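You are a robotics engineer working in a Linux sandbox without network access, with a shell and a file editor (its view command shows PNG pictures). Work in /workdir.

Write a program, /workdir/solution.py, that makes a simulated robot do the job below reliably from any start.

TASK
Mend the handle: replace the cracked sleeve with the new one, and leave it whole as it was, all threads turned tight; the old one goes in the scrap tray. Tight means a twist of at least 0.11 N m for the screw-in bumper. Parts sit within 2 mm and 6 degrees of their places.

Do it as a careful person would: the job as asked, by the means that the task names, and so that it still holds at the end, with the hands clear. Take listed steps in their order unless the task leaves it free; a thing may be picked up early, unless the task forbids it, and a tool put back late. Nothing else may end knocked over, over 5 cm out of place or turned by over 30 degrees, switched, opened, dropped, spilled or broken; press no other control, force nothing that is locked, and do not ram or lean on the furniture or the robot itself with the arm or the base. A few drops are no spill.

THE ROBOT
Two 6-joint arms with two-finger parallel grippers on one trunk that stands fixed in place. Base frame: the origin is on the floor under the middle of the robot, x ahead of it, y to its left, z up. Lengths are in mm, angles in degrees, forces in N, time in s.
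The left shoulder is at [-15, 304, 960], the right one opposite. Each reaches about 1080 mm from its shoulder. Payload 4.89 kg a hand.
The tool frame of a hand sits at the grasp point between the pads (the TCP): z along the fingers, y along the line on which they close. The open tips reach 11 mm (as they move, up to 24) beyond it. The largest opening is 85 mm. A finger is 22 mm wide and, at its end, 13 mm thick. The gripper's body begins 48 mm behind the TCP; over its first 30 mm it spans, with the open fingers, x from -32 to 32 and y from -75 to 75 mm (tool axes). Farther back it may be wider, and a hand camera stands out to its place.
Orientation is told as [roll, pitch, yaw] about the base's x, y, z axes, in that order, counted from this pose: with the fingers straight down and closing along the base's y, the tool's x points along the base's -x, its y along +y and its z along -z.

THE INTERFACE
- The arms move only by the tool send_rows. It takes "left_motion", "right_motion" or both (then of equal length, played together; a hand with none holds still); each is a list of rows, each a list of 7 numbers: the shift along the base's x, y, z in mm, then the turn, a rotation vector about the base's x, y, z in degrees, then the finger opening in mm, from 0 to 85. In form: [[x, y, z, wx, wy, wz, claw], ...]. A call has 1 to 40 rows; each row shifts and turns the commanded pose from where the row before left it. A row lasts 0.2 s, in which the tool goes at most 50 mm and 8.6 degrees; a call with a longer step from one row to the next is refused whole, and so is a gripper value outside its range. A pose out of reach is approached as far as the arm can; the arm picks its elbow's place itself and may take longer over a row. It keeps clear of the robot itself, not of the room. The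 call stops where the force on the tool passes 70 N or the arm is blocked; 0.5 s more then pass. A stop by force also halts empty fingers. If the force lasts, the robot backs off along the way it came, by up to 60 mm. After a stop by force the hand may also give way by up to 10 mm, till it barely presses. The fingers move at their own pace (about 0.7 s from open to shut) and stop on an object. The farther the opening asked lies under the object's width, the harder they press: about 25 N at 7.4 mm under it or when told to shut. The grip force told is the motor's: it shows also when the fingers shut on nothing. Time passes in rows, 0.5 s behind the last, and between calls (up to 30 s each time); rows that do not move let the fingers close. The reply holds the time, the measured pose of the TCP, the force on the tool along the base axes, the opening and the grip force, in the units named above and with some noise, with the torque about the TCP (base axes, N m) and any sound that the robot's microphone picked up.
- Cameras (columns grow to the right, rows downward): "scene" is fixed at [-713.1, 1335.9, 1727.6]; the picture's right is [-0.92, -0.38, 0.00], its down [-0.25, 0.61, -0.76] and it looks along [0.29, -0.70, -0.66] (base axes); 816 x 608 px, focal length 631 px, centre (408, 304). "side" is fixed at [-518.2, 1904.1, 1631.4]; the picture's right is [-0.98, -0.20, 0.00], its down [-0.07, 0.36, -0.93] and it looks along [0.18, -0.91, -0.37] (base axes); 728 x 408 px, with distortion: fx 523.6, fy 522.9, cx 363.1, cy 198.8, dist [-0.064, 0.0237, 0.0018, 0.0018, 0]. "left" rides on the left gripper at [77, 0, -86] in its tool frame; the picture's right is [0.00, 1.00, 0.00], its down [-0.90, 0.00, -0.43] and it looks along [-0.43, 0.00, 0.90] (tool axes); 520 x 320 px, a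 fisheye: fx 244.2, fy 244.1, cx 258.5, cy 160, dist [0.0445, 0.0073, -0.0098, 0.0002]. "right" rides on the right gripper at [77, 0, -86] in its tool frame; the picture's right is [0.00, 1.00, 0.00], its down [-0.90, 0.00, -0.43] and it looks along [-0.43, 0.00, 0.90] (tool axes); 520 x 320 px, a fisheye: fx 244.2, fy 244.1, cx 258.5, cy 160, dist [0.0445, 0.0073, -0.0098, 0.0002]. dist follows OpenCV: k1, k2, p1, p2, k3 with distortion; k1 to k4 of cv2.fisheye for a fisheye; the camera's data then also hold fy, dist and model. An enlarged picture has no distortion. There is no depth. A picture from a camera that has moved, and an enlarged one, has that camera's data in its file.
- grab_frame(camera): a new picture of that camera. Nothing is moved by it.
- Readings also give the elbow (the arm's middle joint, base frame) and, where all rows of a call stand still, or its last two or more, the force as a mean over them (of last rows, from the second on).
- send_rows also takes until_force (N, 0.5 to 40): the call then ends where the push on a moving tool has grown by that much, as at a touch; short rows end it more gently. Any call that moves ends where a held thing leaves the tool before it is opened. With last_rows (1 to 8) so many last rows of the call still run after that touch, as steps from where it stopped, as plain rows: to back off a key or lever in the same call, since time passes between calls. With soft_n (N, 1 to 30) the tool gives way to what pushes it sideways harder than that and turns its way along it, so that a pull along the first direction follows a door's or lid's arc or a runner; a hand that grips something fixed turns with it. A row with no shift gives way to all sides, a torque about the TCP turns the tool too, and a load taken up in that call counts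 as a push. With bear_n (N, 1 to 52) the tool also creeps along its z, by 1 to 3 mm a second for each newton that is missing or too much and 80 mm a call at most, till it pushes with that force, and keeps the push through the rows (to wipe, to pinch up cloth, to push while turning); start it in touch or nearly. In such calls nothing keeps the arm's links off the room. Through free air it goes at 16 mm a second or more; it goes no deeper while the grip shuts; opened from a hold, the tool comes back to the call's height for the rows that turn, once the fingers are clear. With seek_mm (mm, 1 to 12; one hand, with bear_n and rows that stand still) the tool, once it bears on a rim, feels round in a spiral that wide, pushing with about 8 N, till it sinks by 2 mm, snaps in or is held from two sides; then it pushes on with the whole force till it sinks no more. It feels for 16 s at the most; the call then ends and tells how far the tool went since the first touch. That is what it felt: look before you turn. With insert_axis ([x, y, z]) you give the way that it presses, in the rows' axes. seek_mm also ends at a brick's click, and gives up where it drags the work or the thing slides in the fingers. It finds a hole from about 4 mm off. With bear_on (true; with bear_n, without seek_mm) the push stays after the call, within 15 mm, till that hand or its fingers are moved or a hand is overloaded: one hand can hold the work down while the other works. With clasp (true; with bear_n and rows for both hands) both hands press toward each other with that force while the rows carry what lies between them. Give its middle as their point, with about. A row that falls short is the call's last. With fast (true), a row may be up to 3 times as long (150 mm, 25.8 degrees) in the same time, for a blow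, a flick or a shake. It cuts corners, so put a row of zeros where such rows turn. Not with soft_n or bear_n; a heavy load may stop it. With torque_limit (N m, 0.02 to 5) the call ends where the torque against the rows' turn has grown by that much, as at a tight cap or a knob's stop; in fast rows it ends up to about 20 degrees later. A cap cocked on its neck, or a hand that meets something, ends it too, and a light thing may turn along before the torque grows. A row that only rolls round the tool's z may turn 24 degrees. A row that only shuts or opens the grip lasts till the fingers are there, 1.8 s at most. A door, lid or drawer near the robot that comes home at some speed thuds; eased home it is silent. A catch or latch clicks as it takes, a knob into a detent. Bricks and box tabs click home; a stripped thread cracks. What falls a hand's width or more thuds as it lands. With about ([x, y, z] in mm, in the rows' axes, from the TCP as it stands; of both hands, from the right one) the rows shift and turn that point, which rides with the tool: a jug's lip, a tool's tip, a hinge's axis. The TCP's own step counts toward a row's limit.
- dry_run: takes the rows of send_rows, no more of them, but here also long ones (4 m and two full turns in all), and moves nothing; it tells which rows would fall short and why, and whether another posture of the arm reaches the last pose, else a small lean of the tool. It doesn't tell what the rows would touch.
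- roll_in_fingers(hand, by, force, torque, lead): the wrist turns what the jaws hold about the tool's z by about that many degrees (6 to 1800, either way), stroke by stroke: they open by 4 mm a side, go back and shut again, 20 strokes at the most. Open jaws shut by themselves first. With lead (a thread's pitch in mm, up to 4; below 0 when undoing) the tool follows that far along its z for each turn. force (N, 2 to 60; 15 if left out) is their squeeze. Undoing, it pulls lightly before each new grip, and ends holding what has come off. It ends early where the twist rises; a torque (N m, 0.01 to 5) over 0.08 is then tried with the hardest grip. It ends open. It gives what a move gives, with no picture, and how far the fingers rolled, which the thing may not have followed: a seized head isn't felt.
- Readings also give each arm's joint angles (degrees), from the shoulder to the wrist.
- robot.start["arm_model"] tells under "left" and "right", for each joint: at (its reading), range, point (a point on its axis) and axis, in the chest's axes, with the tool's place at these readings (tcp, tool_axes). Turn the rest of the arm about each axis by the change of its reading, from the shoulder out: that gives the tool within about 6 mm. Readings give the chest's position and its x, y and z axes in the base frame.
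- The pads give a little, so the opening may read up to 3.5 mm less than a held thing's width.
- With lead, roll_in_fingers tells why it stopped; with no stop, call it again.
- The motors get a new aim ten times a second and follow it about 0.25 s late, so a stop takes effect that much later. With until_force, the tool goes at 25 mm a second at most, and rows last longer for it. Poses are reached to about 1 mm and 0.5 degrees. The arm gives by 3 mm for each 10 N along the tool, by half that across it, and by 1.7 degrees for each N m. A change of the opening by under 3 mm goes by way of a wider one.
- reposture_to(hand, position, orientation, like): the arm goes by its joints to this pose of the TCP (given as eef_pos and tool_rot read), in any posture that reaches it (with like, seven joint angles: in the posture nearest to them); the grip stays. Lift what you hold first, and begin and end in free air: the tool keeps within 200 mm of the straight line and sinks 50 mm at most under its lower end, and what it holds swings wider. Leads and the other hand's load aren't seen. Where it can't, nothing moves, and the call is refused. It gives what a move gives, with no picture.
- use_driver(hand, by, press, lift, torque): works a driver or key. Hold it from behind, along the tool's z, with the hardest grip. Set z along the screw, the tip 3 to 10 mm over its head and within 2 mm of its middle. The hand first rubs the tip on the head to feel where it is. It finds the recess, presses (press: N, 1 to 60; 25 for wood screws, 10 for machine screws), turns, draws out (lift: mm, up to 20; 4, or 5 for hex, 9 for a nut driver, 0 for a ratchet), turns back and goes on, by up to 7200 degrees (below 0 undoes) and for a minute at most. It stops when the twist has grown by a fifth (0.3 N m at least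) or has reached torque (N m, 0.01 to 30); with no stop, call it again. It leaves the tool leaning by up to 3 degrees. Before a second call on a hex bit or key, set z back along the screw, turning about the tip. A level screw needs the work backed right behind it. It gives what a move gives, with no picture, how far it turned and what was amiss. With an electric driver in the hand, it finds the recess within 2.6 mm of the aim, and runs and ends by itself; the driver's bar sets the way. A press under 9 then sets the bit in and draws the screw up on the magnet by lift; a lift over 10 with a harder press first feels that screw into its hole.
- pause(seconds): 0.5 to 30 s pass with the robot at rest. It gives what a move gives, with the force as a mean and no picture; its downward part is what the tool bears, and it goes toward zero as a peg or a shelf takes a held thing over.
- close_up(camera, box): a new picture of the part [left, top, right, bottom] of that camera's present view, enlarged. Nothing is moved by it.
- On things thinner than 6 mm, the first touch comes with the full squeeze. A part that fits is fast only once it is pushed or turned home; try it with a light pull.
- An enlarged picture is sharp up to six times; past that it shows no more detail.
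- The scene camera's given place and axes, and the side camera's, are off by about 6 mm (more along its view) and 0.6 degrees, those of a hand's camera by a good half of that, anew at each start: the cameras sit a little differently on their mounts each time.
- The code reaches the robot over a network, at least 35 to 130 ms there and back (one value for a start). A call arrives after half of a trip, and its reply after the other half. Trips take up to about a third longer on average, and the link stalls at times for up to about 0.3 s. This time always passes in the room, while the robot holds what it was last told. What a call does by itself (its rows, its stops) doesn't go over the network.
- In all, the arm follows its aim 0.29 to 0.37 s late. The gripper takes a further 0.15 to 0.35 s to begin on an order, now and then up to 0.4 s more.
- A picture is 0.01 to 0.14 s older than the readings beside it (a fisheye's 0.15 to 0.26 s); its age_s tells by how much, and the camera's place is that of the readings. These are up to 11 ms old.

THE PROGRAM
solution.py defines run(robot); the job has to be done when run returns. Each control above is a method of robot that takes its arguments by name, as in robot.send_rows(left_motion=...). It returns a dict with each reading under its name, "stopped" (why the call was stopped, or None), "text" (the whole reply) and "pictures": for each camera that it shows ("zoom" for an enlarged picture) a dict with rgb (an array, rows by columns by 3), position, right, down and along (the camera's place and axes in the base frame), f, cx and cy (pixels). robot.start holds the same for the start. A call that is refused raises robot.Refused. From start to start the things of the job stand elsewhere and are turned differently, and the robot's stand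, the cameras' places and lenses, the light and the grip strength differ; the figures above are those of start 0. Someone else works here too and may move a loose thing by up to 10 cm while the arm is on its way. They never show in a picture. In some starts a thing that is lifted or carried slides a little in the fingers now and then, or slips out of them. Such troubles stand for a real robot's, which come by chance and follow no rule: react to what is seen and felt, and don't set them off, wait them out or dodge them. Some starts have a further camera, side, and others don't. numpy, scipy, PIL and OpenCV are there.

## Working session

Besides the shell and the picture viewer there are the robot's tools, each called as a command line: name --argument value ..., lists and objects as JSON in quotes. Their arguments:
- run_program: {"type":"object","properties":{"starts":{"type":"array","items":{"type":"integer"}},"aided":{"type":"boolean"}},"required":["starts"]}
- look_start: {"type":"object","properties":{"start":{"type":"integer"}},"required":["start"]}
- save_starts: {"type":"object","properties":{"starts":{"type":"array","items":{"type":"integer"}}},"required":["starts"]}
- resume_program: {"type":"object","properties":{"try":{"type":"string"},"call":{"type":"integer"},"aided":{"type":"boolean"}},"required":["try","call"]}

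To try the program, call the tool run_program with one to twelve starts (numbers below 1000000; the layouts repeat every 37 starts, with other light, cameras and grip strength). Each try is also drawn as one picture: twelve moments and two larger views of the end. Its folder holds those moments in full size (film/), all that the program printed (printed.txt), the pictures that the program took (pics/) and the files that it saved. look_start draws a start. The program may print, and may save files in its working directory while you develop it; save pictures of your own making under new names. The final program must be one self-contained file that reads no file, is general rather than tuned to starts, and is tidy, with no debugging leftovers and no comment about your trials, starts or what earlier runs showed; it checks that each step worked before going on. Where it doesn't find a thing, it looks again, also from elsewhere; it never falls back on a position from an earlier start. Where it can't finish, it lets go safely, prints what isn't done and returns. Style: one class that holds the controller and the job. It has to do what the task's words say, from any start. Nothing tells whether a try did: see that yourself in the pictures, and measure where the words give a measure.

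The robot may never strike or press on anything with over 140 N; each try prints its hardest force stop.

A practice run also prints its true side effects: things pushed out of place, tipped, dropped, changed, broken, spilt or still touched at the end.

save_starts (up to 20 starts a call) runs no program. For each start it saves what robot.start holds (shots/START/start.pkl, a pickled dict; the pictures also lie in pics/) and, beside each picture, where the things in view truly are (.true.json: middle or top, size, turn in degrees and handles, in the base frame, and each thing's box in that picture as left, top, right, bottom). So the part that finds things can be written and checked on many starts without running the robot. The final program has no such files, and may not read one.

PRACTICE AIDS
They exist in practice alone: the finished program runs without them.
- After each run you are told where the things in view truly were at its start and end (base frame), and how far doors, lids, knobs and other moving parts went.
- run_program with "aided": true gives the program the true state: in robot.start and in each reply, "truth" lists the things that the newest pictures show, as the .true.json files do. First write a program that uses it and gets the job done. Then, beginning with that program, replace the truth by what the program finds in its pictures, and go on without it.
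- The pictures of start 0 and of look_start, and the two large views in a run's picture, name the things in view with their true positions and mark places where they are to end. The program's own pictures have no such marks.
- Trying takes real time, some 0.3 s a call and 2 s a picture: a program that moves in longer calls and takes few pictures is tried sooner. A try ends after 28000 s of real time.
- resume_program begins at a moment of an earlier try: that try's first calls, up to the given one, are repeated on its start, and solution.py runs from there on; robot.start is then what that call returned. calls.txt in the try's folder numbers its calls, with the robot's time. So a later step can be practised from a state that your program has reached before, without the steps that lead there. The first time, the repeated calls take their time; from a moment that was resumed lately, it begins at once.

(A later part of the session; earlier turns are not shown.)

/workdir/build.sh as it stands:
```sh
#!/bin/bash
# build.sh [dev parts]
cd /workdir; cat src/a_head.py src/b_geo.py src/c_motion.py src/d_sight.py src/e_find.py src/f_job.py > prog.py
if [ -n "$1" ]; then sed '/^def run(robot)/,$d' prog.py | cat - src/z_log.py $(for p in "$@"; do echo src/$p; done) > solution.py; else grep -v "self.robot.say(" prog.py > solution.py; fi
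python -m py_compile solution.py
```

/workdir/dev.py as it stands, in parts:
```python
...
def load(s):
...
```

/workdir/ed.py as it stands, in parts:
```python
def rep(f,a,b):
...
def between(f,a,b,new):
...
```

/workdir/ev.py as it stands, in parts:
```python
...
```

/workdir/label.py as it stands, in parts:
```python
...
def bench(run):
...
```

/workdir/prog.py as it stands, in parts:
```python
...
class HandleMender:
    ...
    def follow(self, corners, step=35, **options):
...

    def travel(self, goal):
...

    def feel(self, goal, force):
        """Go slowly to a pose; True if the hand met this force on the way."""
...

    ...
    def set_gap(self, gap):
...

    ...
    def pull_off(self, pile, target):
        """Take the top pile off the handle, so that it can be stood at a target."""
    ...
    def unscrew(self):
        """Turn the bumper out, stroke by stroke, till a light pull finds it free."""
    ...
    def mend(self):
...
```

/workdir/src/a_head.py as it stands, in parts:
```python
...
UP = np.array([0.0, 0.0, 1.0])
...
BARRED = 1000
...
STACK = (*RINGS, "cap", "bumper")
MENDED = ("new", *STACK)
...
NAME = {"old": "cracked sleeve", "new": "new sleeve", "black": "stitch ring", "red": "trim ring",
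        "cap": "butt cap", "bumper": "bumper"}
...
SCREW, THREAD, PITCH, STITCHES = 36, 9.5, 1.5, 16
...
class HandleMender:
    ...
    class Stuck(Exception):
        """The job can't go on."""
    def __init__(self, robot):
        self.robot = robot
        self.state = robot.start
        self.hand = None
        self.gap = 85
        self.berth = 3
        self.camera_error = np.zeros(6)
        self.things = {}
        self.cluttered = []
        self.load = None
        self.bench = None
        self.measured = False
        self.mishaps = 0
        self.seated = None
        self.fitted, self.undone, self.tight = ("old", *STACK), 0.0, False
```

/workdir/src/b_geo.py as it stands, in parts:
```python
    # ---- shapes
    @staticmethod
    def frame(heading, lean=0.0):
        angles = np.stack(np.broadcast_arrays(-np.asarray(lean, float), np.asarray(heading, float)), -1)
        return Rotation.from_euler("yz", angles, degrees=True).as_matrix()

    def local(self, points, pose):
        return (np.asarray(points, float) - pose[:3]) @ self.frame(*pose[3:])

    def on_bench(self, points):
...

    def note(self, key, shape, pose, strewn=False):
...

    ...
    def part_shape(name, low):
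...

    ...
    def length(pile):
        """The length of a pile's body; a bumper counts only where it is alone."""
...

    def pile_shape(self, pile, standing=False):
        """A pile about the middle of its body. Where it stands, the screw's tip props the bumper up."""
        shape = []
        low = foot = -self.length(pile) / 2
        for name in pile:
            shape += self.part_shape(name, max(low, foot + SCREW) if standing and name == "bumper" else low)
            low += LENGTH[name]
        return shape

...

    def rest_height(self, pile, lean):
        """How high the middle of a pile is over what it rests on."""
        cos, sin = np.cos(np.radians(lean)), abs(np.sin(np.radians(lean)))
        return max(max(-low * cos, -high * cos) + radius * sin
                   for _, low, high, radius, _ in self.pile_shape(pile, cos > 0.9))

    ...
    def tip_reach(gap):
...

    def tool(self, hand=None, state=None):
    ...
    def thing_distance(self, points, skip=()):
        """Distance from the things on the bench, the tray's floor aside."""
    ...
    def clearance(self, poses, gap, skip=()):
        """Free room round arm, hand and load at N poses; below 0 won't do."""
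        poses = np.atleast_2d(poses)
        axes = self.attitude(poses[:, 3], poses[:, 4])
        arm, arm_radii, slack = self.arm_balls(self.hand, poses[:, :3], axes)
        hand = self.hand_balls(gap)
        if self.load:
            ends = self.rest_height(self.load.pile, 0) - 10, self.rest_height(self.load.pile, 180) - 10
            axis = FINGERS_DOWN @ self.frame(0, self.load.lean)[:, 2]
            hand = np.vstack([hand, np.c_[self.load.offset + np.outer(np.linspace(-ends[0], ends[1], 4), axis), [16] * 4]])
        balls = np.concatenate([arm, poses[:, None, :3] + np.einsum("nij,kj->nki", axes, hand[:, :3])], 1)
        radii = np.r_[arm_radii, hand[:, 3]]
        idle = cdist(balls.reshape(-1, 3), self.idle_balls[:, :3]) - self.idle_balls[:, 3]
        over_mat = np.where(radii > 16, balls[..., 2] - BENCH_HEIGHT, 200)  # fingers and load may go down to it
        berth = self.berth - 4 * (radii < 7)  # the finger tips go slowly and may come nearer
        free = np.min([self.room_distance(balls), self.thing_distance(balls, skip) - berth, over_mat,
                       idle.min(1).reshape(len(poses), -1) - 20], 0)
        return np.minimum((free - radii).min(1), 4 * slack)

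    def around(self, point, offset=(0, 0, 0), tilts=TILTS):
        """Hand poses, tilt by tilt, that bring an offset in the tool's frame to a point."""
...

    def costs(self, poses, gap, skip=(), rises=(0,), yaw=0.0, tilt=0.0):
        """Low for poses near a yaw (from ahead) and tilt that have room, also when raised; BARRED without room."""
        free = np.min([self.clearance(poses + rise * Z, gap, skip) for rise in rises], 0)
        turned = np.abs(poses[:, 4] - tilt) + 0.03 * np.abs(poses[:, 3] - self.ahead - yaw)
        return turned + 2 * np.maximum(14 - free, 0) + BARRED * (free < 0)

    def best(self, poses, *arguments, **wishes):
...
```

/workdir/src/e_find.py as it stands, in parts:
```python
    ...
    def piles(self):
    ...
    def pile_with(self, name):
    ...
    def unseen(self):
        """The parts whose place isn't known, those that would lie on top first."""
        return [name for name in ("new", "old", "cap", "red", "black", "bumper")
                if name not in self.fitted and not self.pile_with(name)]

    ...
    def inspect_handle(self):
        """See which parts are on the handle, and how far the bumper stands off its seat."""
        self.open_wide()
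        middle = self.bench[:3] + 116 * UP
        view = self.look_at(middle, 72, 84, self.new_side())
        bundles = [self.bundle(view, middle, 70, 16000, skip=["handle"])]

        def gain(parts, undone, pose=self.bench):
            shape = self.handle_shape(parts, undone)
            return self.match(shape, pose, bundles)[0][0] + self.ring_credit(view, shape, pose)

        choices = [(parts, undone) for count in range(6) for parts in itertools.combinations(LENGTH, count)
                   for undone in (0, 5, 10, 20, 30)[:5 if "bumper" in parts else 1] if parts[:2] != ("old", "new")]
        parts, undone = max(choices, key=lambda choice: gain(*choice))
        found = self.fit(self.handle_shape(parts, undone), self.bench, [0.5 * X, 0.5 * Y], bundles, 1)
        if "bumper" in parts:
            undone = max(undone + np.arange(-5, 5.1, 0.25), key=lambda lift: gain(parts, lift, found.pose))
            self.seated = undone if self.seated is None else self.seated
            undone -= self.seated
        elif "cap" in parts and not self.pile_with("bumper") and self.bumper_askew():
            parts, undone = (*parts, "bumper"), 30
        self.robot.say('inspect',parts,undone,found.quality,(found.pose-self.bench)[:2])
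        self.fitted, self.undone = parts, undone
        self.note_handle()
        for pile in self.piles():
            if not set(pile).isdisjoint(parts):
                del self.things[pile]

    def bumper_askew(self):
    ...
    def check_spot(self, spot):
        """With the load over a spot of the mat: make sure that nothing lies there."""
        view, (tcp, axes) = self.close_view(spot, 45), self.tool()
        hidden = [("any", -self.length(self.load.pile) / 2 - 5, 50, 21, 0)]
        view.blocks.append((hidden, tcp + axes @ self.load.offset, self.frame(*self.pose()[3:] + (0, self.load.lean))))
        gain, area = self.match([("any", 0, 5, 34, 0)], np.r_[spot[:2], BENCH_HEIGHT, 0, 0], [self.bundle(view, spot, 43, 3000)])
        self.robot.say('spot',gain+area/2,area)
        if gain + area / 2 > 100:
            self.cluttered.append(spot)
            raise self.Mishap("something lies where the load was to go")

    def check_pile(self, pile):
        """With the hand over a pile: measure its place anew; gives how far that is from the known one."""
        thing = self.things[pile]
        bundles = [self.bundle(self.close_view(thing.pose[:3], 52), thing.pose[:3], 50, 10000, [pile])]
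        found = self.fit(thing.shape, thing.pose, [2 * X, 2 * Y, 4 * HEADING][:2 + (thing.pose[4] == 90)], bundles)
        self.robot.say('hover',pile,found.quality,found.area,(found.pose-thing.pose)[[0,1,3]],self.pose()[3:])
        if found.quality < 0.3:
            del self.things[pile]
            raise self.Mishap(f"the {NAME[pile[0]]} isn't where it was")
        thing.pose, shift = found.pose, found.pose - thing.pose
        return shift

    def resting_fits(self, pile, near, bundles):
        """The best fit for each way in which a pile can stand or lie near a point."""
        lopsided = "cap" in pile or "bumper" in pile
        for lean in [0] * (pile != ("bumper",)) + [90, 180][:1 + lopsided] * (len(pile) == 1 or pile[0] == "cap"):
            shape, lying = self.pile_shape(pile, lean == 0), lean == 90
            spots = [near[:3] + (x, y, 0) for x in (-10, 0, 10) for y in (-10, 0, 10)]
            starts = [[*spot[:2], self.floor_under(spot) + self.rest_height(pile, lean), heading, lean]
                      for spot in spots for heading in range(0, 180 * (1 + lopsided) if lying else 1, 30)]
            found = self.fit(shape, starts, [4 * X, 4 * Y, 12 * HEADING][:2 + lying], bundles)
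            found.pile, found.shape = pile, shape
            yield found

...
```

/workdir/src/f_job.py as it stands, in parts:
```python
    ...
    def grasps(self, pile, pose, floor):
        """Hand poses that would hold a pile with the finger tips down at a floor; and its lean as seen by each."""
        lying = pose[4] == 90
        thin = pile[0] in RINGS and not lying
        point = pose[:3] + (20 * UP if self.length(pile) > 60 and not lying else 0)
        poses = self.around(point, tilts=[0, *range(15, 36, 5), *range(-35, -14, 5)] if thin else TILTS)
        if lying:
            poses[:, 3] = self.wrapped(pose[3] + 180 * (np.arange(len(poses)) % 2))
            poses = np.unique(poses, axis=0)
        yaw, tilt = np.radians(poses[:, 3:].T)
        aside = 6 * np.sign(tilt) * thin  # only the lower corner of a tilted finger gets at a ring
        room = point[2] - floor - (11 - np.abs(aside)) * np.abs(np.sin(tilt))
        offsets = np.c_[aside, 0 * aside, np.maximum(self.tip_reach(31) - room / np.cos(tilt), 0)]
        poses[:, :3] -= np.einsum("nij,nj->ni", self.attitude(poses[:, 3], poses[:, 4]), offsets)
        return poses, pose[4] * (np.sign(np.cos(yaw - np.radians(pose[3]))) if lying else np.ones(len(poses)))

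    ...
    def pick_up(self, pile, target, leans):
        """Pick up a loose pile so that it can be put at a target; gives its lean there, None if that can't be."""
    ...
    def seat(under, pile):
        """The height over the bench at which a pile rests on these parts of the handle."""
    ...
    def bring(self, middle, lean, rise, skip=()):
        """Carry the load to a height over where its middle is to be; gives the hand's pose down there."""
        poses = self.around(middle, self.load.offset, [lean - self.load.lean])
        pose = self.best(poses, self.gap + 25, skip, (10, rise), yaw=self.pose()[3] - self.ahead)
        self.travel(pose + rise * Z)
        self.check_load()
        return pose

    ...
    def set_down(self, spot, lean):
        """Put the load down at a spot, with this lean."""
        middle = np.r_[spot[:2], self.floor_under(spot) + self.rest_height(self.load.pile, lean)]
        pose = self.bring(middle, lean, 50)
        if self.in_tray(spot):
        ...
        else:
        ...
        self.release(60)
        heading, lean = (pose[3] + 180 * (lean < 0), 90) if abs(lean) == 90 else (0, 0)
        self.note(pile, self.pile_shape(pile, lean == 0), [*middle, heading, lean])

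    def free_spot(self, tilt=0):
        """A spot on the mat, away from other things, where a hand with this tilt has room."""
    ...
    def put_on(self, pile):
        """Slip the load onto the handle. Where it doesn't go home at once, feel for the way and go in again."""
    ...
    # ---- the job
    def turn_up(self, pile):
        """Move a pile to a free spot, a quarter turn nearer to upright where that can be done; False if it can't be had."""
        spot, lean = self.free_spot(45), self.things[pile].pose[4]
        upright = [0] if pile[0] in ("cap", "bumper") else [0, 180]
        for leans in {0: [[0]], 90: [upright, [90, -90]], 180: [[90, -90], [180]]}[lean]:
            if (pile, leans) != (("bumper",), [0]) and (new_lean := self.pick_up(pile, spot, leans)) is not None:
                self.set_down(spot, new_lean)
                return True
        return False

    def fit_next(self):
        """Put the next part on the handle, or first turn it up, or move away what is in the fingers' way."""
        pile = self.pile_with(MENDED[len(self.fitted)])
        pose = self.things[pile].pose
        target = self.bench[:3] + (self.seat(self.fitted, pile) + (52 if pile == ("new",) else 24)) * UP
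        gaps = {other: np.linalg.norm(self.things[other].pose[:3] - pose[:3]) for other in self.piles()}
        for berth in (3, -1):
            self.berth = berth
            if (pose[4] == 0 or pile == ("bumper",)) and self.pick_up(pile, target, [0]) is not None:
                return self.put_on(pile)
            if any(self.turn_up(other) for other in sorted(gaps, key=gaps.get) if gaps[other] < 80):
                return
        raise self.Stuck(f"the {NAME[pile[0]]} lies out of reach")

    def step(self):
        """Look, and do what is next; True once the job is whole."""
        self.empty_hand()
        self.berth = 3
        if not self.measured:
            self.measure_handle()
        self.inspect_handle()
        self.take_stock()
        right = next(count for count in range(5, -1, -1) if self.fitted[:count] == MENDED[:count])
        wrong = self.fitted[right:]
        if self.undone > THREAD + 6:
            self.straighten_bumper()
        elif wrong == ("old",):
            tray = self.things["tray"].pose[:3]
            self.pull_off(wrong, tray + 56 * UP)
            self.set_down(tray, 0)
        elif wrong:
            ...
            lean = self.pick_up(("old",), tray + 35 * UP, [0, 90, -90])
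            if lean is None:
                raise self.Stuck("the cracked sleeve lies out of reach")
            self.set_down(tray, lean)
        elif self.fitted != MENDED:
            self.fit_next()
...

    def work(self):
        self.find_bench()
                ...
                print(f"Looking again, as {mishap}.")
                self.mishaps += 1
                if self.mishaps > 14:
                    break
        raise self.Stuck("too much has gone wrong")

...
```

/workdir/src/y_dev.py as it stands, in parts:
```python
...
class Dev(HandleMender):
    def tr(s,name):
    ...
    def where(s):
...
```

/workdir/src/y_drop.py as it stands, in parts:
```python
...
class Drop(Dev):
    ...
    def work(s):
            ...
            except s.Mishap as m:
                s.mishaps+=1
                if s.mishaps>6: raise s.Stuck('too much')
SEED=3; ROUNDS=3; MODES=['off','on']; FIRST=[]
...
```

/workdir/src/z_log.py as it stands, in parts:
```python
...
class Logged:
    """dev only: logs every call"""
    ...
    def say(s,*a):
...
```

```bash
cd /workdir && python ev.py 022_start12 'examine|hover|set down|ERR load' 482-760 | cut -c1-150 | head -60; python ev.py 022_start3 'examine|hover|set down|ERR load|spot|inspect' 234-320 | cut -c1-150
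```

```text
== 022_start12
493 examine cap (cap,bumper) [-111.47,60.48,15.5] [256.5,90] 0.7 2501.71 [(1134,1,180),(1311,1,90),(1762,2,90)]
497 examine red (black,red) [-120,34.5,5] [0,0] 0.59 1273.48 [(567,1,90),(602,1,0),(747,2,0)]
500 hover (black,red) 0.75 523.08 [0.5,-0.75,0] [69.75,-15]
506 ERR load black [1.12,-1.25,-2.19] tilt 180
507 ERR load black [-0.16,-0.05,-1.39] tilt 180
509 set down -0.6
519 hover (black,red) 0.79 595.33 [0.5,0.25,0] [39.75,-15]
525 ERR load black [0.32,-0.45,-2.09] tilt 180
526 ERR load black [1.81,0.62,-2.31] tilt 180
529 ERR load black [1.65,-0.4,-3.28] tilt 180
539 hover (cap,bumper) 0.82 1319.47 [0,-5.25,-2] [76.5,-10]
545 ERR load cap [-0.72,-0.62,0.28] tilt 90
546 ERR load cap [-0.3,-0.45,-1.17] tilt 90
548 set down -1.3
559 hover (cap,bumper) 0.77 1294.34 [0,-0.5,1] [69.75,-10]
566 ERR load cap [0.29,-0.13,-0.56] tilt 90
567 ERR load cap [-0.39,0.32,-0.07] tilt 90
569 set down 0.41
579 hover (cap,bumper) 0.78 1299.83 [0.25,-1.25,0] [69.75,-10]
585 ERR load cap [0.04,-1.12,0.41] tilt 90
586 ERR load cap [-0.13,-0.72,-0.63] tilt 90
588 set down 0.39
598 hover (cap,bumper) 0.77 1292.77 [0.5,-0.5,1] [69.75,-10]
605 ERR load cap [0.86,0.06,-0.25] tilt 90
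606 ERR load cap [0.55,0.22,-1.22] tilt 90
608 set down 0.9
618 hover (cap,bumper) 0.8 1291.19 [0.25,1,0] [69.75,-10]
623 ERR load cap [0.5,-0.15,-0.62] tilt 90
624 ERR load cap [0.92,1.01,-1.26] tilt 90
626 set down -0
636 hover (cap,bumper) 0.77 1296.69 [0.75,0.25,-0.5] [69.75,-10]
645 ERR load cap [-0.98,0.91,-0.28] tilt 90
646 ERR load cap [-0.53,-0.2,-0.69] tilt 90
648 set down 0.1
658 hover (cap,bumper) 0.77 1295.12 [0,-0.5,0] [69.75,-10]
667 ERR load cap [1.2,-0.26,-0.29] tilt 90
668 ERR load cap [0.01,-0.75,-0.71] tilt 90
670 set down 0.7
680 hover (cap,bumper) 0.77 1287.27 [1,0.25,-1] [69.75,-10]
686 ERR load cap [-1.95,0.14,-1.16] tilt 90
687 ERR load cap [-0.68,0.39,-1.64] tilt 90
689 set down 0.9
699 hover (cap,bumper) 0.79 1297.48 [0,-1,-0.5] [69.75,-10]
707 ERR load cap [-0.48,0.41,0.02] tilt 90
708 ERR load cap [0.78,0.2,-0.17] tilt 90
710 set down -0
720 hover (cap,bumper) 0.76 1298.26 [1.5,-1,1] [69.75,-10]
728 ERR load cap [1.2,-1.39,0.1] tilt 90
729 ERR load cap [0.73,-1.96,-0.28] tilt 90
731 set down 0.21
741 hover (cap,bumper) 0.79 1291.98 [0.25,0,1.5] [69.75,-10]
747 ERR load cap [-0.09,0.23,-1.54] tilt 90
748 ERR load cap [-1.13,0.52,-1.31] tilt 90
750 set down 0.39
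760 hover (cap,bumper) 0.76 1291.19 [1.5,0.5,0] [69.75,-10]
== 022_start3
239 inspect (new,) 0 0.73 [0.25,1.5]
245 examine cap (black,red,cap) [-12.6,-95.94,17.5] [0,0] 0.68 2632.91 [(1390,2,0),(1511,2,180),(1791,3,0)]
249 examine bumper (bumper,) [-78.83,-44.54,12.4] [186,90] 0.65 1413.72 [(278,1,180),(912,1,90)]
252 hover (black,red,cap) 0.67 1163.96 [0.25,2.5,0] [126.99,0]
260 ERR load black [-0.94,0.85,-0.5] tilt 0
261 ERR load black [-1.68,1.17,-1] tilt 0
262 spot [14.19] [2408.72]
263 set down 0.4
269 inspect (new,) 0 0.75 [1.5,1.75]
274 hover (black,red,cap) 0.8 1165.53 [2.5,-1.5,0] [6.99,-0]
289 ERR load black [-0.72,-0.3,0.8] tilt 0
290 ERR load black [0.76,-0.02,0.8] tilt 0
295 ERR load black [-1.31,-1.15,1] tilt 0
300 inspect (new,black,red,cap) 0 0.78 [0.5,0.25]
305 hover (bumper,) 0.64 812.1 [-0.5,-0.5,-3] [6,5]
311 ERR load bumper [-17.15,0.81,-0.1] tilt 77
312 ERR load bumper [-18.49,-0.08,-1.07] tilt 76
313 spot [385.85] [2892.78]
316 ERR load bumper [-16.62,-1.28,0.06] tilt 76
317 spot [381.98] [2815.33]
320 ERR load bumper [-18.25,0.07,-1.18] tilt 77
```

```bash
cd /workdir && python - <<'E'
from ed import *
rep('b_geo.py','''        """A pile about the middle of its body. Where it stands, the screw's tip props the bumper up."""''','''        """A pile about the middle of its body. Where it stands, the screw's tip props the bumper up in the cap."""''')
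rep('b_geo.py','''            shape += self.part_shape(name, max(low, foot + SCREW) if standing and name == "bumper" else low)''','''            propped = standing and name == "bumper" and "cap" in pile
            shape += self.part_shape(name, foot + SCREW if propped else low)''')
rep('b_geo.py','''    def rest_height(''','''    @staticmethod
    def side_lean(pile):
        """The lean at which a pile lies; the bumper rests on its head's rim and its screw's tip."""
        return 77 if pile == ("bumper",) else 90

    def rest_height(''')
rep('b_geo.py','berth = self.berth - 4 * (radii < 7)  # the finger tips go slowly and may come nearer','berth = np.where(radii < 7, -1, 3)  # the finger tips go slowly and may come nearer')
rep('a_head.py','''        self.berth = 3
''','')
rep('f_job.py','''        self.berth = 3
        if not self.measured''','''        if not self.measured''')
rep('b_geo.py','''    def costs(self, poses, gap, skip=(), rises=(0,), yaw=0.0, tilt=0.0):''','''    def costs(self, poses, gap, skip=(), rises=(0,), yaw=0.0, tilt=0.0, per_yaw=0.03):''')
rep('b_geo.py','''+ 0.03 * np.abs(poses[:, 3]''','''+ per_yaw * np.abs(poses[:, 3]''')
rep('e_find.py','[:2 + (thing.pose[4] == 90)]','[:2 + bool(thing.pose[4] % 180)]')
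rep('e_find.py','''        for lean in [0] * (pile != ("bumper",)) + [90, 180][:1 + lopsided] * (len(pile) == 1 or pile[0] == "cap"):
            shape, lying = self.pile_shape(pile, lean == 0), lean == 90''','''        toppled = [self.side_lean(pile), 180][:1 + lopsided] if len(pile) == 1 or pile[0] == "cap" else []
        for lean in [0] * (pile != ("bumper",)) + toppled:
            shape, lying = self.pile_shape(pile, lean == 0), bool(lean % 180)''')
rep('e_find.py','("new", "old", "cap", "red", "black", "bumper")','("new", "old", "cap", "bumper", "red", "black")')
rep('e_find.py','-self.length(self.load.pile) / 2 - 5, 50','-self.rest_height(self.load.pile, 0) - 12, 50')
rep('e_find.py','''        for pile in self.piles():
            if pile[0] in STACK:
                del self.things[pile]
        raise''','''        raise''')
rep('f_job.py','lying = pose[4] == 90','lying = bool(pose[4] % 180)')
rep('f_job.py','''        pose = self.best(poses, self.gap + 25, skip, (10, rise), yaw=self.pose()[3] - self.ahead)
''','''        wishes = {"yaw": self.pose()[3] - self.ahead}
        if lean % 180:  # with its top end toward the robot, a pile is easiest to stand up
            wishes = {"yaw": 0 if lean > 0 else np.copysign(150, wishes["yaw"]), "per_yaw": 0.3}
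        pose = self.best(poses, self.gap + 25, skip, (10, rise), **wishes)
''')
rep('f_job.py','''        heading, lean = (pose[3] + 180 * (lean < 0), 90) if abs(lean) == 90 else (0, 0)
        self.note(pile, self.pile_shape(pile, lean == 0), [*middle, heading, lean])''','''        self.note(pile, self.pile_shape(pile, lean == 0), [*middle, pose[3] + 180 * (lean < 0), abs(lean)])''')
between('f_job.py','    def turn_up(','    def step(','''    def turn_up(self, pile):
        """Move a pile to a free spot, a quarter turn nearer to upright where that can be done; False if it can't be had."""
        spot, lean = self.free_spot(45), self.things[pile].pose[4]
        upright = [] if pile == ("bumper",) else [[0] if pile[0] == "cap" else [0, 180]]
        lying = [[self.side_lean(pile), -self.side_lean(pile)]]
        for leans in {0: [[0]], 180: lying + [[180]]}.get(lean, upright + lying):
            if (new_lean := self.pick_up(pile, spot, leans)) is not None:
                self.set_down(spot, new_lean)
                if lean:
                    del self.things[pile]
                return True
        return False

    def drag(self, pile):
        """Draw a pile that the fingers can't get round toward free room, under their shut tips."""
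        pose = self.things[pile].pose
        ways = self.frame(np.arange(0, 360, 15))[:, :, 0]
        room = self.thing_distance(pose[:3] + np.multiply.outer([12, 24, 48], ways), [pile])
        way = ways[np.argmax(np.minimum(room, 50).sum(0))]
        top = pose[:3] + 4 * way + self.rest_height(pile, 180 - pose[4]) * UP
        poses, shift = self.around(top, (0, 0, self.tip_reach(0)), range(-40, 41, 10)), np.r_[45 * way, 0, 0]
        costs = self.costs(poses, 0, [pile], (4, 40)) + self.costs(poses + shift, 0, [pile], (4, 40))
        if costs.min() >= BARRED:
            raise self.Stuck(f"the {NAME[pile[0]]} lies out of reach")
        grasp = poses[np.argmin(costs)]
        self.set_gap(0)
        self.travel(grasp + 40 * Z)
        del self.things[pile]
        self.feel(grasp - 6 * Z, 3)
        self.robot.say('drag',pile,self.tool()[0][2]-grasp[2],grasp[3:],self.local(self.bench[:3]+way,self.bench))
        self.follow(self.pose() + shift, 4, bear_n=5)
        self.follow(self.pose() + 50 * Z, 15)

    def fit_next(self):
        """Put the next part on the handle; or first turn it up, move away what is in the way, or drag it clear."""
        pile = self.pile_with(MENDED[len(self.fitted)])
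        pose = self.things[pile].pose
        target = self.bench[:3] + (self.seat(self.fitted, pile) + (52 if pile == ("new",) else 24)) * UP
        if (pose[4] == 0 or pile == ("bumper",)) and self.pick_up(pile, target, [0]) is not None:
            return self.put_on(pile)
        gaps = {other: np.linalg.norm(self.things[other].pose[:3] - pose[:3]) for other in self.piles()}
        if not any(self.turn_up(other) for other in sorted(gaps, key=gaps.get) if gaps[other] < 65 and other != ("old",)):
            self.drag(pile)

''')
rep('f_job.py','''            if lean is None:
                raise self.Stuck("the cracked sleeve lies out of reach")
            self.set_down(tray, lean)''','''            if lean is None:
                self.drag(("old",))
            else:
                self.set_down(tray, lean)''')
rep('f_job.py','''                self.mishaps += 1
                if self.mishaps > 14:
                    break
        raise self.Stuck("too much has gone wrong")''','''                self.doubt()
        raise self.Stuck("the job makes no headway")''')
rep('f_job.py','''    def work(self):''','''    def doubt(self):
        """Count a mishap. After more than one, the small parts are to be found anew."""
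        self.mishaps += 1
        if self.mishaps > 15:
            raise self.Stuck("too much has gone wrong")
        for pile in self.piles():
            if self.mishaps > 1 and pile[0] in STACK:
                del self.things[pile]

    def work(self):''')
rep('y_drop.py','''                s.mishaps+=1
''','''                s.doubt()
''')
E
grep -n "empty_hand" -A12 src/f_job.py | sed -n 1,16p; ./build.sh y_dev.py; sed -n 1,5p runs/022_start5/calls.txt; grep -n "^288\|^289\|^ 288" runs/022_start5/calls.txt
```

```text
203:    def empty_hand(self):
204-        """After a mishap: set down what the fingers still hold, open them and draw the hand up."""
205-        if self.load:
206-            self.send([])
207-            foot = self.tool()[0][2] - BENCH_HEIGHT - self.load.offset[2] - self.length(self.load.pile) / 2
208-            on_handle = self.on_axis(self.aim) and foot < self.entry(self.load.pile) - 4
209-            if self.holds(self.load.pile) and not on_handle:
210-                pile = self.load.pile
211-                self.withdraw()
212-                self.set_down(self.free_spot(), 90 * round((self.pose()[4] + self.load.lean) / 90))
213-                del self.things[pile]
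214-        self.let_go()
215-
--
330:        self.empty_hand()
331-        if not self.measured:
1 7.7 s send_rows
2 7.7 s grab_frame
3 10.2 s send_rows
4 10.3 s close_up
5 14.0 s send_rows
288:288 622.4 s send_rows
289:289 623.5 s send_rows
```

```bash
cd /workdir && cat > src/y_stage.py <<'E'

# dev only: stages awkward states on purpose
class Stage(Drop):
    def off(s,pile,spot=None,lean=0):
        spot=s.free_spot() if spot is None else s.on_bench([*spot,25]); s.pull_off(pile,spot); s.set_down(spot,0)
    def relay(s,pile,lean,spot=None):
        spot=s.free_spot(45) if spot is None else s.on_bench([*spot,25]); l=s.pick_up(pile,spot,lean); s.set_down(spot,l)
    def screw_in(s):
        s.robot.say('WHOLE',s.round,s.where()); s.round+=1; s.mishaps=0
        if s.round>len(STAGES): raise s.Stuck('all rounds done')
        mode=STAGES[(s.round+s.offset)%len(STAGES)]; s.robot.tag='stage'; s.unscrew()
        if mode=='bumper': s.off(('bumper',))
        if mode=='upside':
            s.off(('bumper',)); s.things['bumper',].shape=[('any',-40,0,45,0)]; s.off(('cap',)); s.relay(('cap',),[90,-90]); s.relay(('cap',),[180,-180])
        if mode=='drag':
            s.off(('cap','bumper')); s.off(('red',)); s.off(('black',)); s.robot.say('STAGE before drag',s.where())
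            s.drag(('red',)); s.robot.say('STAGE dragged red',s.where()); s.note(('red',),s.pile_shape(('red',)),[*s.tr('red'),0,0])
            s.relay(('black',),[90,-90]); s.robot.say('STAGE on edge',s.where())
            if s.offset%2: s.drag(('black',))
        s.robot.say('STAGE',mode,s.where()); s.robot.tag=''
        for p in s.piles():
            if p[0] in STACK: del s.things[p]
    def work(s):
        s.offset=int(abs(s.robot.start['left_eef_pos'][0])*10)%6; super().work()
STAGES=['bumper','drag','upside']
def run(robot):
    Stage(Logged(robot)).mend()
E
./build.sh y_dev.py y_drop.py y_stage.py
```

```text
(no output)
```

run_program --starts '[4,9,14,18]' --aided true

```text
start 4: the program crashed; ended at 1096 s after 477 calls; force stops 0; side effects: none; picture: runs/023_start4/film.png
truly, at the start (base frame, mm): sleeve middle [906.0, 279.0, 772.0], turned 79.0 degrees; cream butt cap middle [808.0, 299.0, 872.0], turned -45.0 degrees; screw-in bumper middle [808.0, 299.0, 875.0], turned -45.0 degrees; cracked sleeve middle [808.0, 299.0, 818.0], turned -45.0 degrees; scrap tray top [701.0, 194.0, 744.0], turned 134.0 degrees; nickel joint pin middle [547.0, 376.0, 788.0], turned -45.0 degrees; cream joint collar middle [433.0, 491.0, 766.0], turned -45.0 degrees; black joint ring middle [471.0, 453.0, 760.0], turned -45.0 degrees; brass joint ring middle [509.0, 414.0, 760.0], turned -45.0 degrees; joint parts board middle [490.0, 433.0, 755.0], turned -45.0 degrees; red joint protector middle [585.0, 338.0, 774.0], turned -45.0 degrees; purple stitch ring middle [395.0, 529.0, 761.0], turned -45.0 degrees; blue chalk box middle [331.0, 628.0, 751.0], turned -37.0 degrees; green tip tin middle [398.0, 695.0, 748.0], turned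 -51.0 degrees
truly, at the end (base frame, mm): sleeve middle [808.0, 299.0, 818.0], turned 79.0 degrees; black stitch ring middle [808.0, 299.0, 853.0], turned -30.0 degrees; red trim ring middle [808.0, 299.0, 858.0], turned -44.0 degrees; cream butt cap middle [808.0, 103.0, 756.0], turned -88.0 degrees; screw-in bumper middle [893.0, 187.0, 766.0], turned 80.0 degrees; cracked sleeve middle [700.0, 195.0, 776.0], turned -45.0 degrees; scrap tray top [701.0, 194.0, 744.0], turned 134.0 degrees; scrap tray middle [701.0, 194.0, 754.0], turned 134.0 degrees; red joint protector middle [585.0, 338.0, 774.0], turned -45.0 degrees; nickel joint pin middle [547.0, 376.0, 788.0], turned -45.0 degrees; handle leaflet middle [1079.0, 428.0, 873.0], turned -44.0 degrees; brass joint ring middle [509.0, 414.0, 760.0], turned -45.0 degrees
Traceback (most recent call last):
  File "solution.py", line 1395, in run
    Stage(Logged(robot)).mend()
    ~~~~~~~~~~~~~~~~~~~~~~~~~^^
  File "solution.py", line 1261, in mend
    self.work()
    ~~~~~~~~~^^
  File "solution.py", line 1392, in work
    s.offset=int(abs(s.robot.start['left_eef_pos'][0])*10)%6; super().work()
                                                              ~~~~~~~~~~~~^^
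  File "solution.py", line 1362, in work
    s.step()
    ~~~~~~^^
  File "solution.py", line 1308, in step
    try: return super().step()
                ~~~~~~~~~~~~^^
  File "solution.py", line 1224, in step
    self.screw_in()
    ~~~~~~~~~~~~~^^
  File "solution.py", line 1382, in screw_in
    s.off(('bumper',)); s.things['bumper',].shape=[('any',-40,0,45,0)]; s.off(('cap',)); s.relay(('cap',),[90,-90]); s.relay(('cap',),[180,-180])
                                                                                                                     ~~~~~~~^^^^^^^^^^^^^^^^^^^^^
  File "solution.py", line 1375, in relay
    spot=s.free_spot(45) if spot is None else s.on_bench([*spot,25]); l=s.pick_up(pile,spot,lean); s.set_down(spot,l)
                                                                                                   ~~~~~~~~~~^^^^^^^^
  File "solution.py", line 1326, in f
    return inner(s,*a)
  File "solution.py", line 1314, in f
    r=getattr(HandleMender,name)(s,*a,**k); s.robot.tag=old; return r
  File "solution.py", line 1010, in set_down
    middle = np.r_[spot[:2], self.floor_under(spot) + self.rest_height(self.load.pile, lean)]
                                                                       ^^^^^^^^^^^^^^
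AttributeError: 'NoneType' object has no attribute 'pile'

start 9: the program ran to its end; ended at 1814 s after 805 calls; force stops 0; side effects: none; picture: runs/023_start9/film.png
truly, at the start (base frame, mm): sleeve middle [742.0, 187.0, 772.0], turned 163.0 degrees; black stitch ring middle [773.0, 334.0, 853.0], turned -45.0 degrees; cream butt cap middle [773.0, 334.0, 872.0], turned -45.0 degrees; screw-in bumper middle [773.0, 334.0, 875.0], turned -45.0 degrees; cracked sleeve middle [773.0, 334.0, 818.0], turned -45.0 degrees; scrap tray top [868.0, 226.0, 744.0], turned -17.0 degrees; nickel joint pin middle [512.0, 412.0, 788.0], turned -45.0 degrees; pin joint leaflet middle [737.0, 772.0, 873.0], turned -45.0 degrees; brass joint ring middle [474.0, 450.0, 760.0], turned -45.0 degrees; black joint ring middle [436.0, 488.0, 760.0], turned -45.0 degrees; red joint protector middle [550.0, 373.0, 774.0], turned -45.0 degrees; cream joint collar middle [397.0, 526.0, 766.0], turned -45.0 degrees; joint parts board middle [455.0, 469.0, 755.0], turned -45.0 degrees; purple stitch ring middle [359.0, 564.0, 761.0], turned -45.0 degrees
truly, at the end (base frame, mm): sleeve middle [773.0, 334.0, 818.0], turned 168.0 degrees; black stitch ring middle [773.0, 334.0, 853.0], turned -42.0 degrees; red trim ring middle [773.0, 334.0, 858.0], turned -42.0 degrees; cream butt cap middle [875.0, 376.0, 753.0], turned -59.0 degrees; screw-in bumper middle [715.0, 220.0, 766.0], turned 146.0 degrees; cracked sleeve middle [871.0, 225.0, 776.0], turned -43.0 degrees; scrap tray top [868.0, 226.0, 744.0], turned -17.0 degrees; scrap tray middle [868.0, 226.0, 754.0], turned -17.0 degrees; red joint protector middle [550.0, 373.0, 774.0], turned -45.0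 degrees; nickel joint pin middle [512.0, 412.0, 788.0], turned -45.0 degrees; brass joint ring middle [474.0, 450.0, 760.0], turned -45.0 degrees; joint parts board middle [455.0, 469.0, 755.0], turned -45.0 degrees; black joint ring middle [436.0, 488.0, 760.0], turned -45.0 degrees; handle leaflet middle [1053.0, 457.0, 873.0], turned -45.0 degrees
Giving up, as too much. Not done: the butt cap isn't fitted; the bumper isn't fitted; the bumper isn't tightened.

start 14: the program ran to its end; ended at 1363 s after 724 calls; force stops 0; side effects: none; picture: runs/023_start14/film.png
truly, at the start (base frame, mm): sleeve middle [565.0, -422.0, 772.0], turned 158.0 degrees; black stitch ring middle [683.0, -360.0, 853.0], turned -90.0 degrees; cream butt cap middle [683.0, -360.0, 872.0], turned -90.0 degrees; screw-in bumper middle [683.0, -360.0, 875.0], turned -90.0 degrees; cracked sleeve middle [683.0, -360.0, 818.0], turned -90.0 degrees; scrap tray top [713.0, -500.0, 744.0], turned -90.0 degrees; nickel joint pin middle [553.0, -121.0, 788.0], turned -90.0 degrees; brass joint ring middle [553.0, -67.0, 760.0], turned -90.0 degrees; red joint protector middle [553.0, -175.0, 774.0], turned -90.0 degrees; black joint ring middle [553.0, -13.0, 760.0], turned -90.0 degrees; cream joint collar middle [553.0, 41.0, 766.0], turned -90.0 degrees; joint parts board middle [553.0, -40.0, 755.0], turned -90.0 degrees; purple stitch ring middle [553.0, 95.0, 761.0], turned -90.0 degrees; blue chalk box middle [578.0, 210.0, 751.0], turned -82.0 degrees
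truly, at the end (base frame, mm): sleeve middle [683.0, -360.0, 818.0], turned 156.0 degrees; black stitch ring middle [683.0, -360.0, 853.0], turned -90.0 degrees; cream butt cap middle [683.0, -360.0, 872.0], turned -50.0 degrees; screw-in bumper middle [858.0, -389.0, 750.0], turned -140.0 degrees; cracked sleeve middle [714.0, -500.0, 776.0], turned -163.0 degrees; scrap tray top [713.0, -500.0, 744.0], turned -90.0 degrees; scrap tray middle [713.0, -500.0, 754.0], turned -90.0 degrees; red joint protector middle [553.0, -175.0, 774.0], turned -90.0 degrees; nickel joint pin middle [553.0, -121.0, 788.0], turned -90.0 degrees; brass joint ring middle [553.0, -67.0, 760.0], turned -90.0 degrees; handle leaflet middle [1002.0, -460.0, 873.0], turned -87.0 degrees; black joint ring middle [553.0, -13.0, 760.0], turned -90.0 degrees; cream joint collar middle [553.0, 41.0, 766.0], turned -90.0 degrees; joint parts board middle [553.0, -40.0, 755.0], turned -90.0 degrees; purple stitch ring middle [553.0, 95.0, 761.0], turned -90.0 degrees; blue chalk box middle [578.0, 210.0, 751.0], turned -82.0 degrees
Giving up, as too much. Not done: the bumper isn't fitted; the bumper isn't tightened.

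start 18: the program ran to its end; ended at 2155 s after 938 calls; force stops 0; side effects: none; picture: runs/023_start18/film.png
truly, at the start (base frame, mm): sleeve middle [724.0, 206.0, 772.0], turned 143.0 degrees; black stitch ring middle [737.0, 370.0, 853.0], turned -45.0 degrees; cream butt cap middle [737.0, 370.0, 872.0], turned -45.0 degrees; screw-in bumper middle [737.0, 370.0, 875.0], turned -45.0 degrees; cracked sleeve middle [737.0, 370.0, 818.0], turned -45.0 degrees; scrap tray top [818.0, 250.0, 744.0], turned -135.0 degrees; nickel joint pin middle [477.0, 447.0, 788.0], turned -45.0 degrees; red joint protector middle [515.0, 409.0, 774.0], turned -45.0 degrees; brass joint ring middle [438.0, 485.0, 760.0], turned -45.0 degrees; black joint ring middle [400.0, 523.0, 760.0], turned -45.0 degrees; joint parts board middle [419.0, 504.0, 755.0], turned -45.0 degrees; cream joint collar middle [362.0, 562.0, 766.0], turned -45.0 degrees; purple stitch ring middle [324.0, 600.0, 761.0], turned -45.0 degrees
truly, at the end (base frame, mm): sleeve middle [724.0, 206.0, 772.0], turned 143.0 degrees; black stitch ring middle [878.0, 372.0, 743.0], turned -39.0 degrees; red trim ring middle [878.0, 372.0, 748.0], turned -39.0 degrees; cream butt cap middle [656.0, 285.0, 758.0], turned -41.0 degrees; screw-in bumper middle [655.0, 284.0, 763.0], turned -159.0 degrees; cracked sleeve middle [737.0, 370.0, 818.0], turned -45.0 degrees; scrap tray top [818.0, 250.0, 744.0], turned -135.0 degrees; scrap tray middle [818.0, 250.0, 754.0], turned -135.0 degrees; red joint protector middle [515.0, 409.0, 774.0], turned -45.0 degrees; nickel joint pin middle [477.0, 447.0, 788.0], turned -45.0 degrees; brass joint ring middle [438.0, 485.0, 760.0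], turned -45.0 degrees; joint parts board middle [419.0, 504.0, 755.0], turned -45.0 degrees
Giving up, as too much. Not done: the cracked sleeve isn't in the tray; the new sleeve isn't fitted; the stitch ring isn't fitted; the trim ring isn't fitted; the butt cap isn't fitted; the bumper isn't fitted; the bumper isn't tightened.
```

```bash
cd /workdir && python ev.py '023_start18' 'MISHAP|examine|set down|put on|sought' | cut -c1-200 | head -50
```

```text
== 023_start18
20 examine new (new,) [-127.94,-105.46,32] [0,0] 0.82 3908.64 [(1237,1,90),(3206,1,0)]
74 set down 19.3
85 examine cap (cap,) [-118.45,-3.19,15.5] [121.5,90] 0.34 2033.49 [(594,1,0),(623,1,180),(693,1,90)]
89 examine cap (cap,bumper) [299.76,131.54,26.5] [0,180] 0.62 450.13 [(255,1,90),(263,1,180),(278,2,180)]
93 examine cap (cap,bumper) [295.1,131.72,26.5] [0,180] 0.62 506.68 [(303,2,0),(304,1,180),(316,2,180)]
97 examine cap (cap,bumper) [295.64,131.38,26.5] [0,180] 0.6 560.96 [(313,1,90),(322,1,0),(335,2,180)]
101 examine bumper (bumper,) [-121.83,-6.21,13.66] [94.5,77] 0.43 1438.6 [(357,1,180),(584,2,90),(619,1,77)]
105 examine bumper (cap,bumper) [204.76,-60.78,26.5] [0,180] 0.3 40.72 [(0,2,0),(11,1,180),(12,2,180)]
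111 examine cap (cap,) [-116.24,-0.93,15.5] [81,90] 0.36 2105.87 [(606,1,0),(643,1,180),(757,1,90)]
115 examine cap (cap,bumper) [-275.19,170.85,15.5] [96,90] 0.24 280.48 [(0,2,0),(0,2,180),(66,2,90)]
119 examine cap (cap,bumper) [-274.93,171.49,15.5] [96,90] 0.25 291.79 [(0,2,0),(0,2,180),(72,2,90)]
123 examine cap (cap,) [-304.47,83.75,12.5] [0,0] 0 0 [(0,2,0),(0,2,90),(0,2,180)]
127 examine bumper (bumper,) [-121.37,-2.15,13.66] [43.5,77] 0.35 1300.62 [(308,1,180),(439,2,90),(460,1,77)]
131 examine bumper (cap,bumper) [-107.82,-103.75,15.5] [255,90] 0.08 42.98 [(0,2,0),(0,2,180),(3,2,90)]
135 examine bumper (cap,bumper) [-124.48,-105.07,12.5] [0,0] 0 0 [(0,2,0),(0,2,90),(0,2,180)]
139 examine bumper (cap,bumper) [-118,-106.36,15.5] [220.5,90] 0 2.26 [(0,2,0),(0,2,90),(0,2,180)]
145 examine cap (cap,) [-116.35,-0.64,15.5] [258,90] 0.35 1995.04 [(572,1,0),(604,1,180),(701,1,90)]
149 examine bumper (bumper,) [-121.46,-5.79,13.66] [94.5,77] 0.42 1429.55 [(365,1,180),(558,2,90),(606,1,77)]
153 examine bumper (bumper,) [-122.02,-2.38,13.66] [43.5,77] 0.38 1311.93 [(341,1,180),(481,2,90),(497,1,77)]
157 examine bumper (cap,bumper) [32.01,-161.95,12.5] [0,0] 0 0 [(0,2,0),(0,2,90),(0,2,180)]
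161 examine bumper (bumper,) [-72.07,-199.26,11] [0,180] -0.45 1153.59 [(-1670,2,90),(-704,1,77),(-522,1,180)]
167 examine cap (cap,) [-116.3,-0.47,15.5] [91.5,90] 0.37 2087.78 [(629,1,0),(660,1,180),(768,1,90)]
171 examine cap (cap,) [-306.28,239.58,12.5] [0,0] 0 0 [(0,1,0),(0,1,90),(0,1,180)]
175 examine cap (cap,) [-305.05,197,15.5] [330,90] -0.02 352.86 [(-7,1,0),(-7,1,180),(-6,1,90)]
179 examine bumper (bumper,) [-122.82,-6.23,13.66] [94.5,77] 0.43 1440.86 [(359,1,180),(559,2,90),(616,1,77)]
183 examine bumper (bumper,) [-122.15,-3.5,13.66] [48,77] 0.4 1291.57 [(346,1,180),(517,2,90),(520,1,77)]
191 examine cap (cap,) [-117.62,-3.05,15.5] [306,90] 0.37 1915.87 [(558,1,0),(588,1,180),(718,1,90)]
195 examine cap (cap,bumper) [-125.38,-109.54,26.5] [0,180] -0.4 42.98 [(-33,1,0),(-33,2,0),(-17,2,180)]
199 examine bumper (bumper,) [-121.71,-6.43,13.66] [96,77] 0.4 1420.5 [(331,1,180),(516,2,90),(568,1,77)]
203 examine bumper (bumper,) [-119.86,-2.95,13.66] [85.5,77] 0.38 1440.86 [(334,1,180),(473,2,90),(551,1,77)]
203 MISHAP take_stock the butt cap is not to be seen tcp [-139,5,98] 85.3 new[-128,-104,32]/0 old[-1,1,78]/0 cap[-119,0,18]/24 bumper[-120,0,23]/37
211 examine cap (cap,) [-116.89,-1.39,15.5] [130.5,90] 0.3 2047.06 [(540,1,0),(556,1,180),(618,1,90)]
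215 examine cap (cap,bumper) [285.33,132.36,26.5] [0,180] 0.52 382.27 [(191,1,90),(191,1,180),(197,2,180)]
219 examine cap (cap,bumper) [283.84,131.43,26.5] [0,180] 0.51 493.1 [(246,1,0),(251,1,90),(253,2,180)]
223 examine cap (cap,bumper) [277.58,129.9,26.5] [0,180] 0.5 642.39 [(303,1,90),(307,1,180),(319,2,180)]
227 examine bumper (bumper,) [-115.33,-7.13,13.66] [151.5,77] 0.36 1436.34 [(395,2,90),(516,1,180),(522,1,77)]
231 examine bumper (cap,bumper) [-149.25,170.3,12.5] [0,0] 0 0 [(0,2,0),(0,2,90),(0,2,180)]
235 examine bumper (cap,bumper) [-37.93,123.13,15.5] [204,90] -0.7 156.07 [(-227,2,0),(-148,2,180),(-109,2,90)]
239 examine bumper (cap,bumper) [-145.42,175.32,15.5] [324,90] 0 0 [(-155,2,0),(-109,2,180),(0,2,90)]
245 examine cap (cap,) [-117.12,-0.61,15.5] [127.5,90] 0.3 2083.25 [(556,1,0),(572,1,180),(633,1,90)]
249 examine cap (cap,) [-300.12,204.48,12.5] [0,0] 0 0 [(0,1,90),(0,1,180),(0,2,0)]
253 examine cap (cap,) [-304.94,219.69,12.5] [0,0] 0 0 [(0,1,180),(0,2,0),(0,2,90)]
257 examine cap (cap,) [-295.35,89.64,12.5] [0,0] 0 0 [(0,2,0),(0,2,90),(0,2,180)]
261 examine bumper (bumper,) [-115.76,-7.46,13.66] [153,77] 0.38 1560.74 [(408,2,90),(567,1,180),(590,1,77)]
265 examine bumper (cap,bumper) [201.38,79.15,15.5] [210,90] 0 214.88 [(0,2,0),(0,2,90),(0,2,180)]
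269 examine bumper (bumper,) [-119.53,-1.61,7] [0,180] 0.2 264.65 [(0,2,90),(0,2,180),(52,1,180)]
273 examine bumper (bumper,) [-2.96,4.06,37] [0,180] 0.36 208.1 [(-146,2,0),(62,1,77),(75,1,180)]
279 examine cap (cap,) [-117.74,0.8,15.5] [307.5,90] 0.31 2058.37 [(519,1,0),(545,1,180),(630,1,90)]
283 examine cap (cap,) [-8.5,-41.38,12.5] [0,180] 0 149.29 [(0,1,90),(0,1,180),(0,2,90)]Exception ignored on flushing sys.stdout:
BrokenPipeError: [Errno 32] Broken pipe
```

```bash
cd /workdir && python ev.py '023_start[49]' 'STAGE|MISHAP|WHOLE|drag' | cut -c1-200; python ev.py '023_start14' 'STAGE|MISHAP|WHOLE|drag' | cut -c1-200
```

```text
== 023_start4
162 WHOLE 0 bumper[1,-1,144]/0
264 STAGE before drag black[-118,-121,3]/0 red[100,-100,2]/0 cap[-20,-140,12]/0 bumper[-20,-140,26]/0
267 drag (red,) 2.09 [-28.32,10] [0.71,-0.71,0]
269 STAGE dragged red black[-118,-121,3]/0 red[132,-132,2]/0 cap[-20,-140,12]/0 bumper[-20,-140,26]/0
285 STAGE on edge black[103,-40,16]/90 red[132,-132,2]/0 cap[-20,-140,12]/0 bumper[-20,-140,26]/0
285 STAGE drag black[103,-40,16]/90 red[132,-132,2]/0 cap[-20,-140,12]/0 bumper[-20,-140,26]/0
398 WHOLE 1 bumper[1,-1,144]/0
== 023_start9
156 WHOLE 0 bumper[0,0,144]/0
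232 MISHAP lift the fingers didnt close on the trim ring tcp [1,4,144] 23.9 black[0,0,114]/3 red[0,0,119]/5 cap[-120,-41,12]/0 bumper[-120,-39,26]/0
267 WHOLE 1 bumper[0,0,144]/0
341 STAGE upside cap[102,-42,13]/180 bumper[-122,-41,26]/0
423 MISHAP take_stock the bumper is not to be seen tcp [-176,-49,98] 84.5 cap[102,-42,13]/180 bumper[-122,-41,26]/0
495 MISHAP take_stock the bumper is not to be seen tcp [-153,-73,97] 84.5 cap[102,-42,13]/180 bumper[-122,-41,26]/0
543 MISHAP take_stock the bumper is not to be seen tcp [-207,-33,100] 84.5 cap[102,-42,13]/180 bumper[-122,-41,26]/0
608 MISHAP take_stock the bumper is not to be seen tcp [-136,-76,99] 84.5 cap[102,-42,13]/180 bumper[-122,-41,26]/0
669 MISHAP take_stock the bumper is not to be seen tcp [-147,-18,97] 84.5 cap[102,-42,13]/180 bumper[-122,-41,26]/0
737 MISHAP take_stock the bumper is not to be seen tcp [-171,-50,98] 84.5 cap[102,-42,13]/180 bumper[-122,-41,26]/0
805 MISHAP take_stock the bumper is not to be seen tcp [-159,-75,99] 84.5 cap[102,-42,13]/180 bumper[-122,-41,26]/0
== 023_start14
158 WHOLE 0 bumper[0,1,144]/0
228 STAGE upside cap[99,-20,13]/180 bumper[-120,-40,26]/0
278 MISHAP take_stock the bumper is not to be seen tcp [-165,-38,98] 84.9 cap[99,-20,13]/180 bumper[-120,-40,26]/0
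393 WHOLE 1 bumper[0,1,144]/0
430 STAGE bumper bumper[-120,-40,26]/0
494 MISHAP take_stock the bumper is not to be seen tcp [-55,-140,99] 85 bumper[-120,-40,26]/0
517 MISHAP pick_up the bumper isnt where it was tcp [-108,-53,82] 64.7 bumper[-120,-40,26]/0
585 MISHAP take_stock the bumper is not to be seen tcp [-203,128,99] 85.1 bumper[-120,-40,26]/0
605 MISHAP pick_up the bumper isnt where it was tcp [-81,-42,79] 65 bumper[-120,-40,26]/0
645 MISHAP take_stock the bumper is not to be seen tcp [-163,-28,99] 84.8 bumper[-120,-40,26]/0
695 MISHAP take_stock the bumper is not to be seen tcp [-51,-141,97] 84.8 bumper[-120,-40,26]/0
721 MISHAP put_on something fell tcp [9,-7,166] 42.5 bumper[175,-28,10]/77
```

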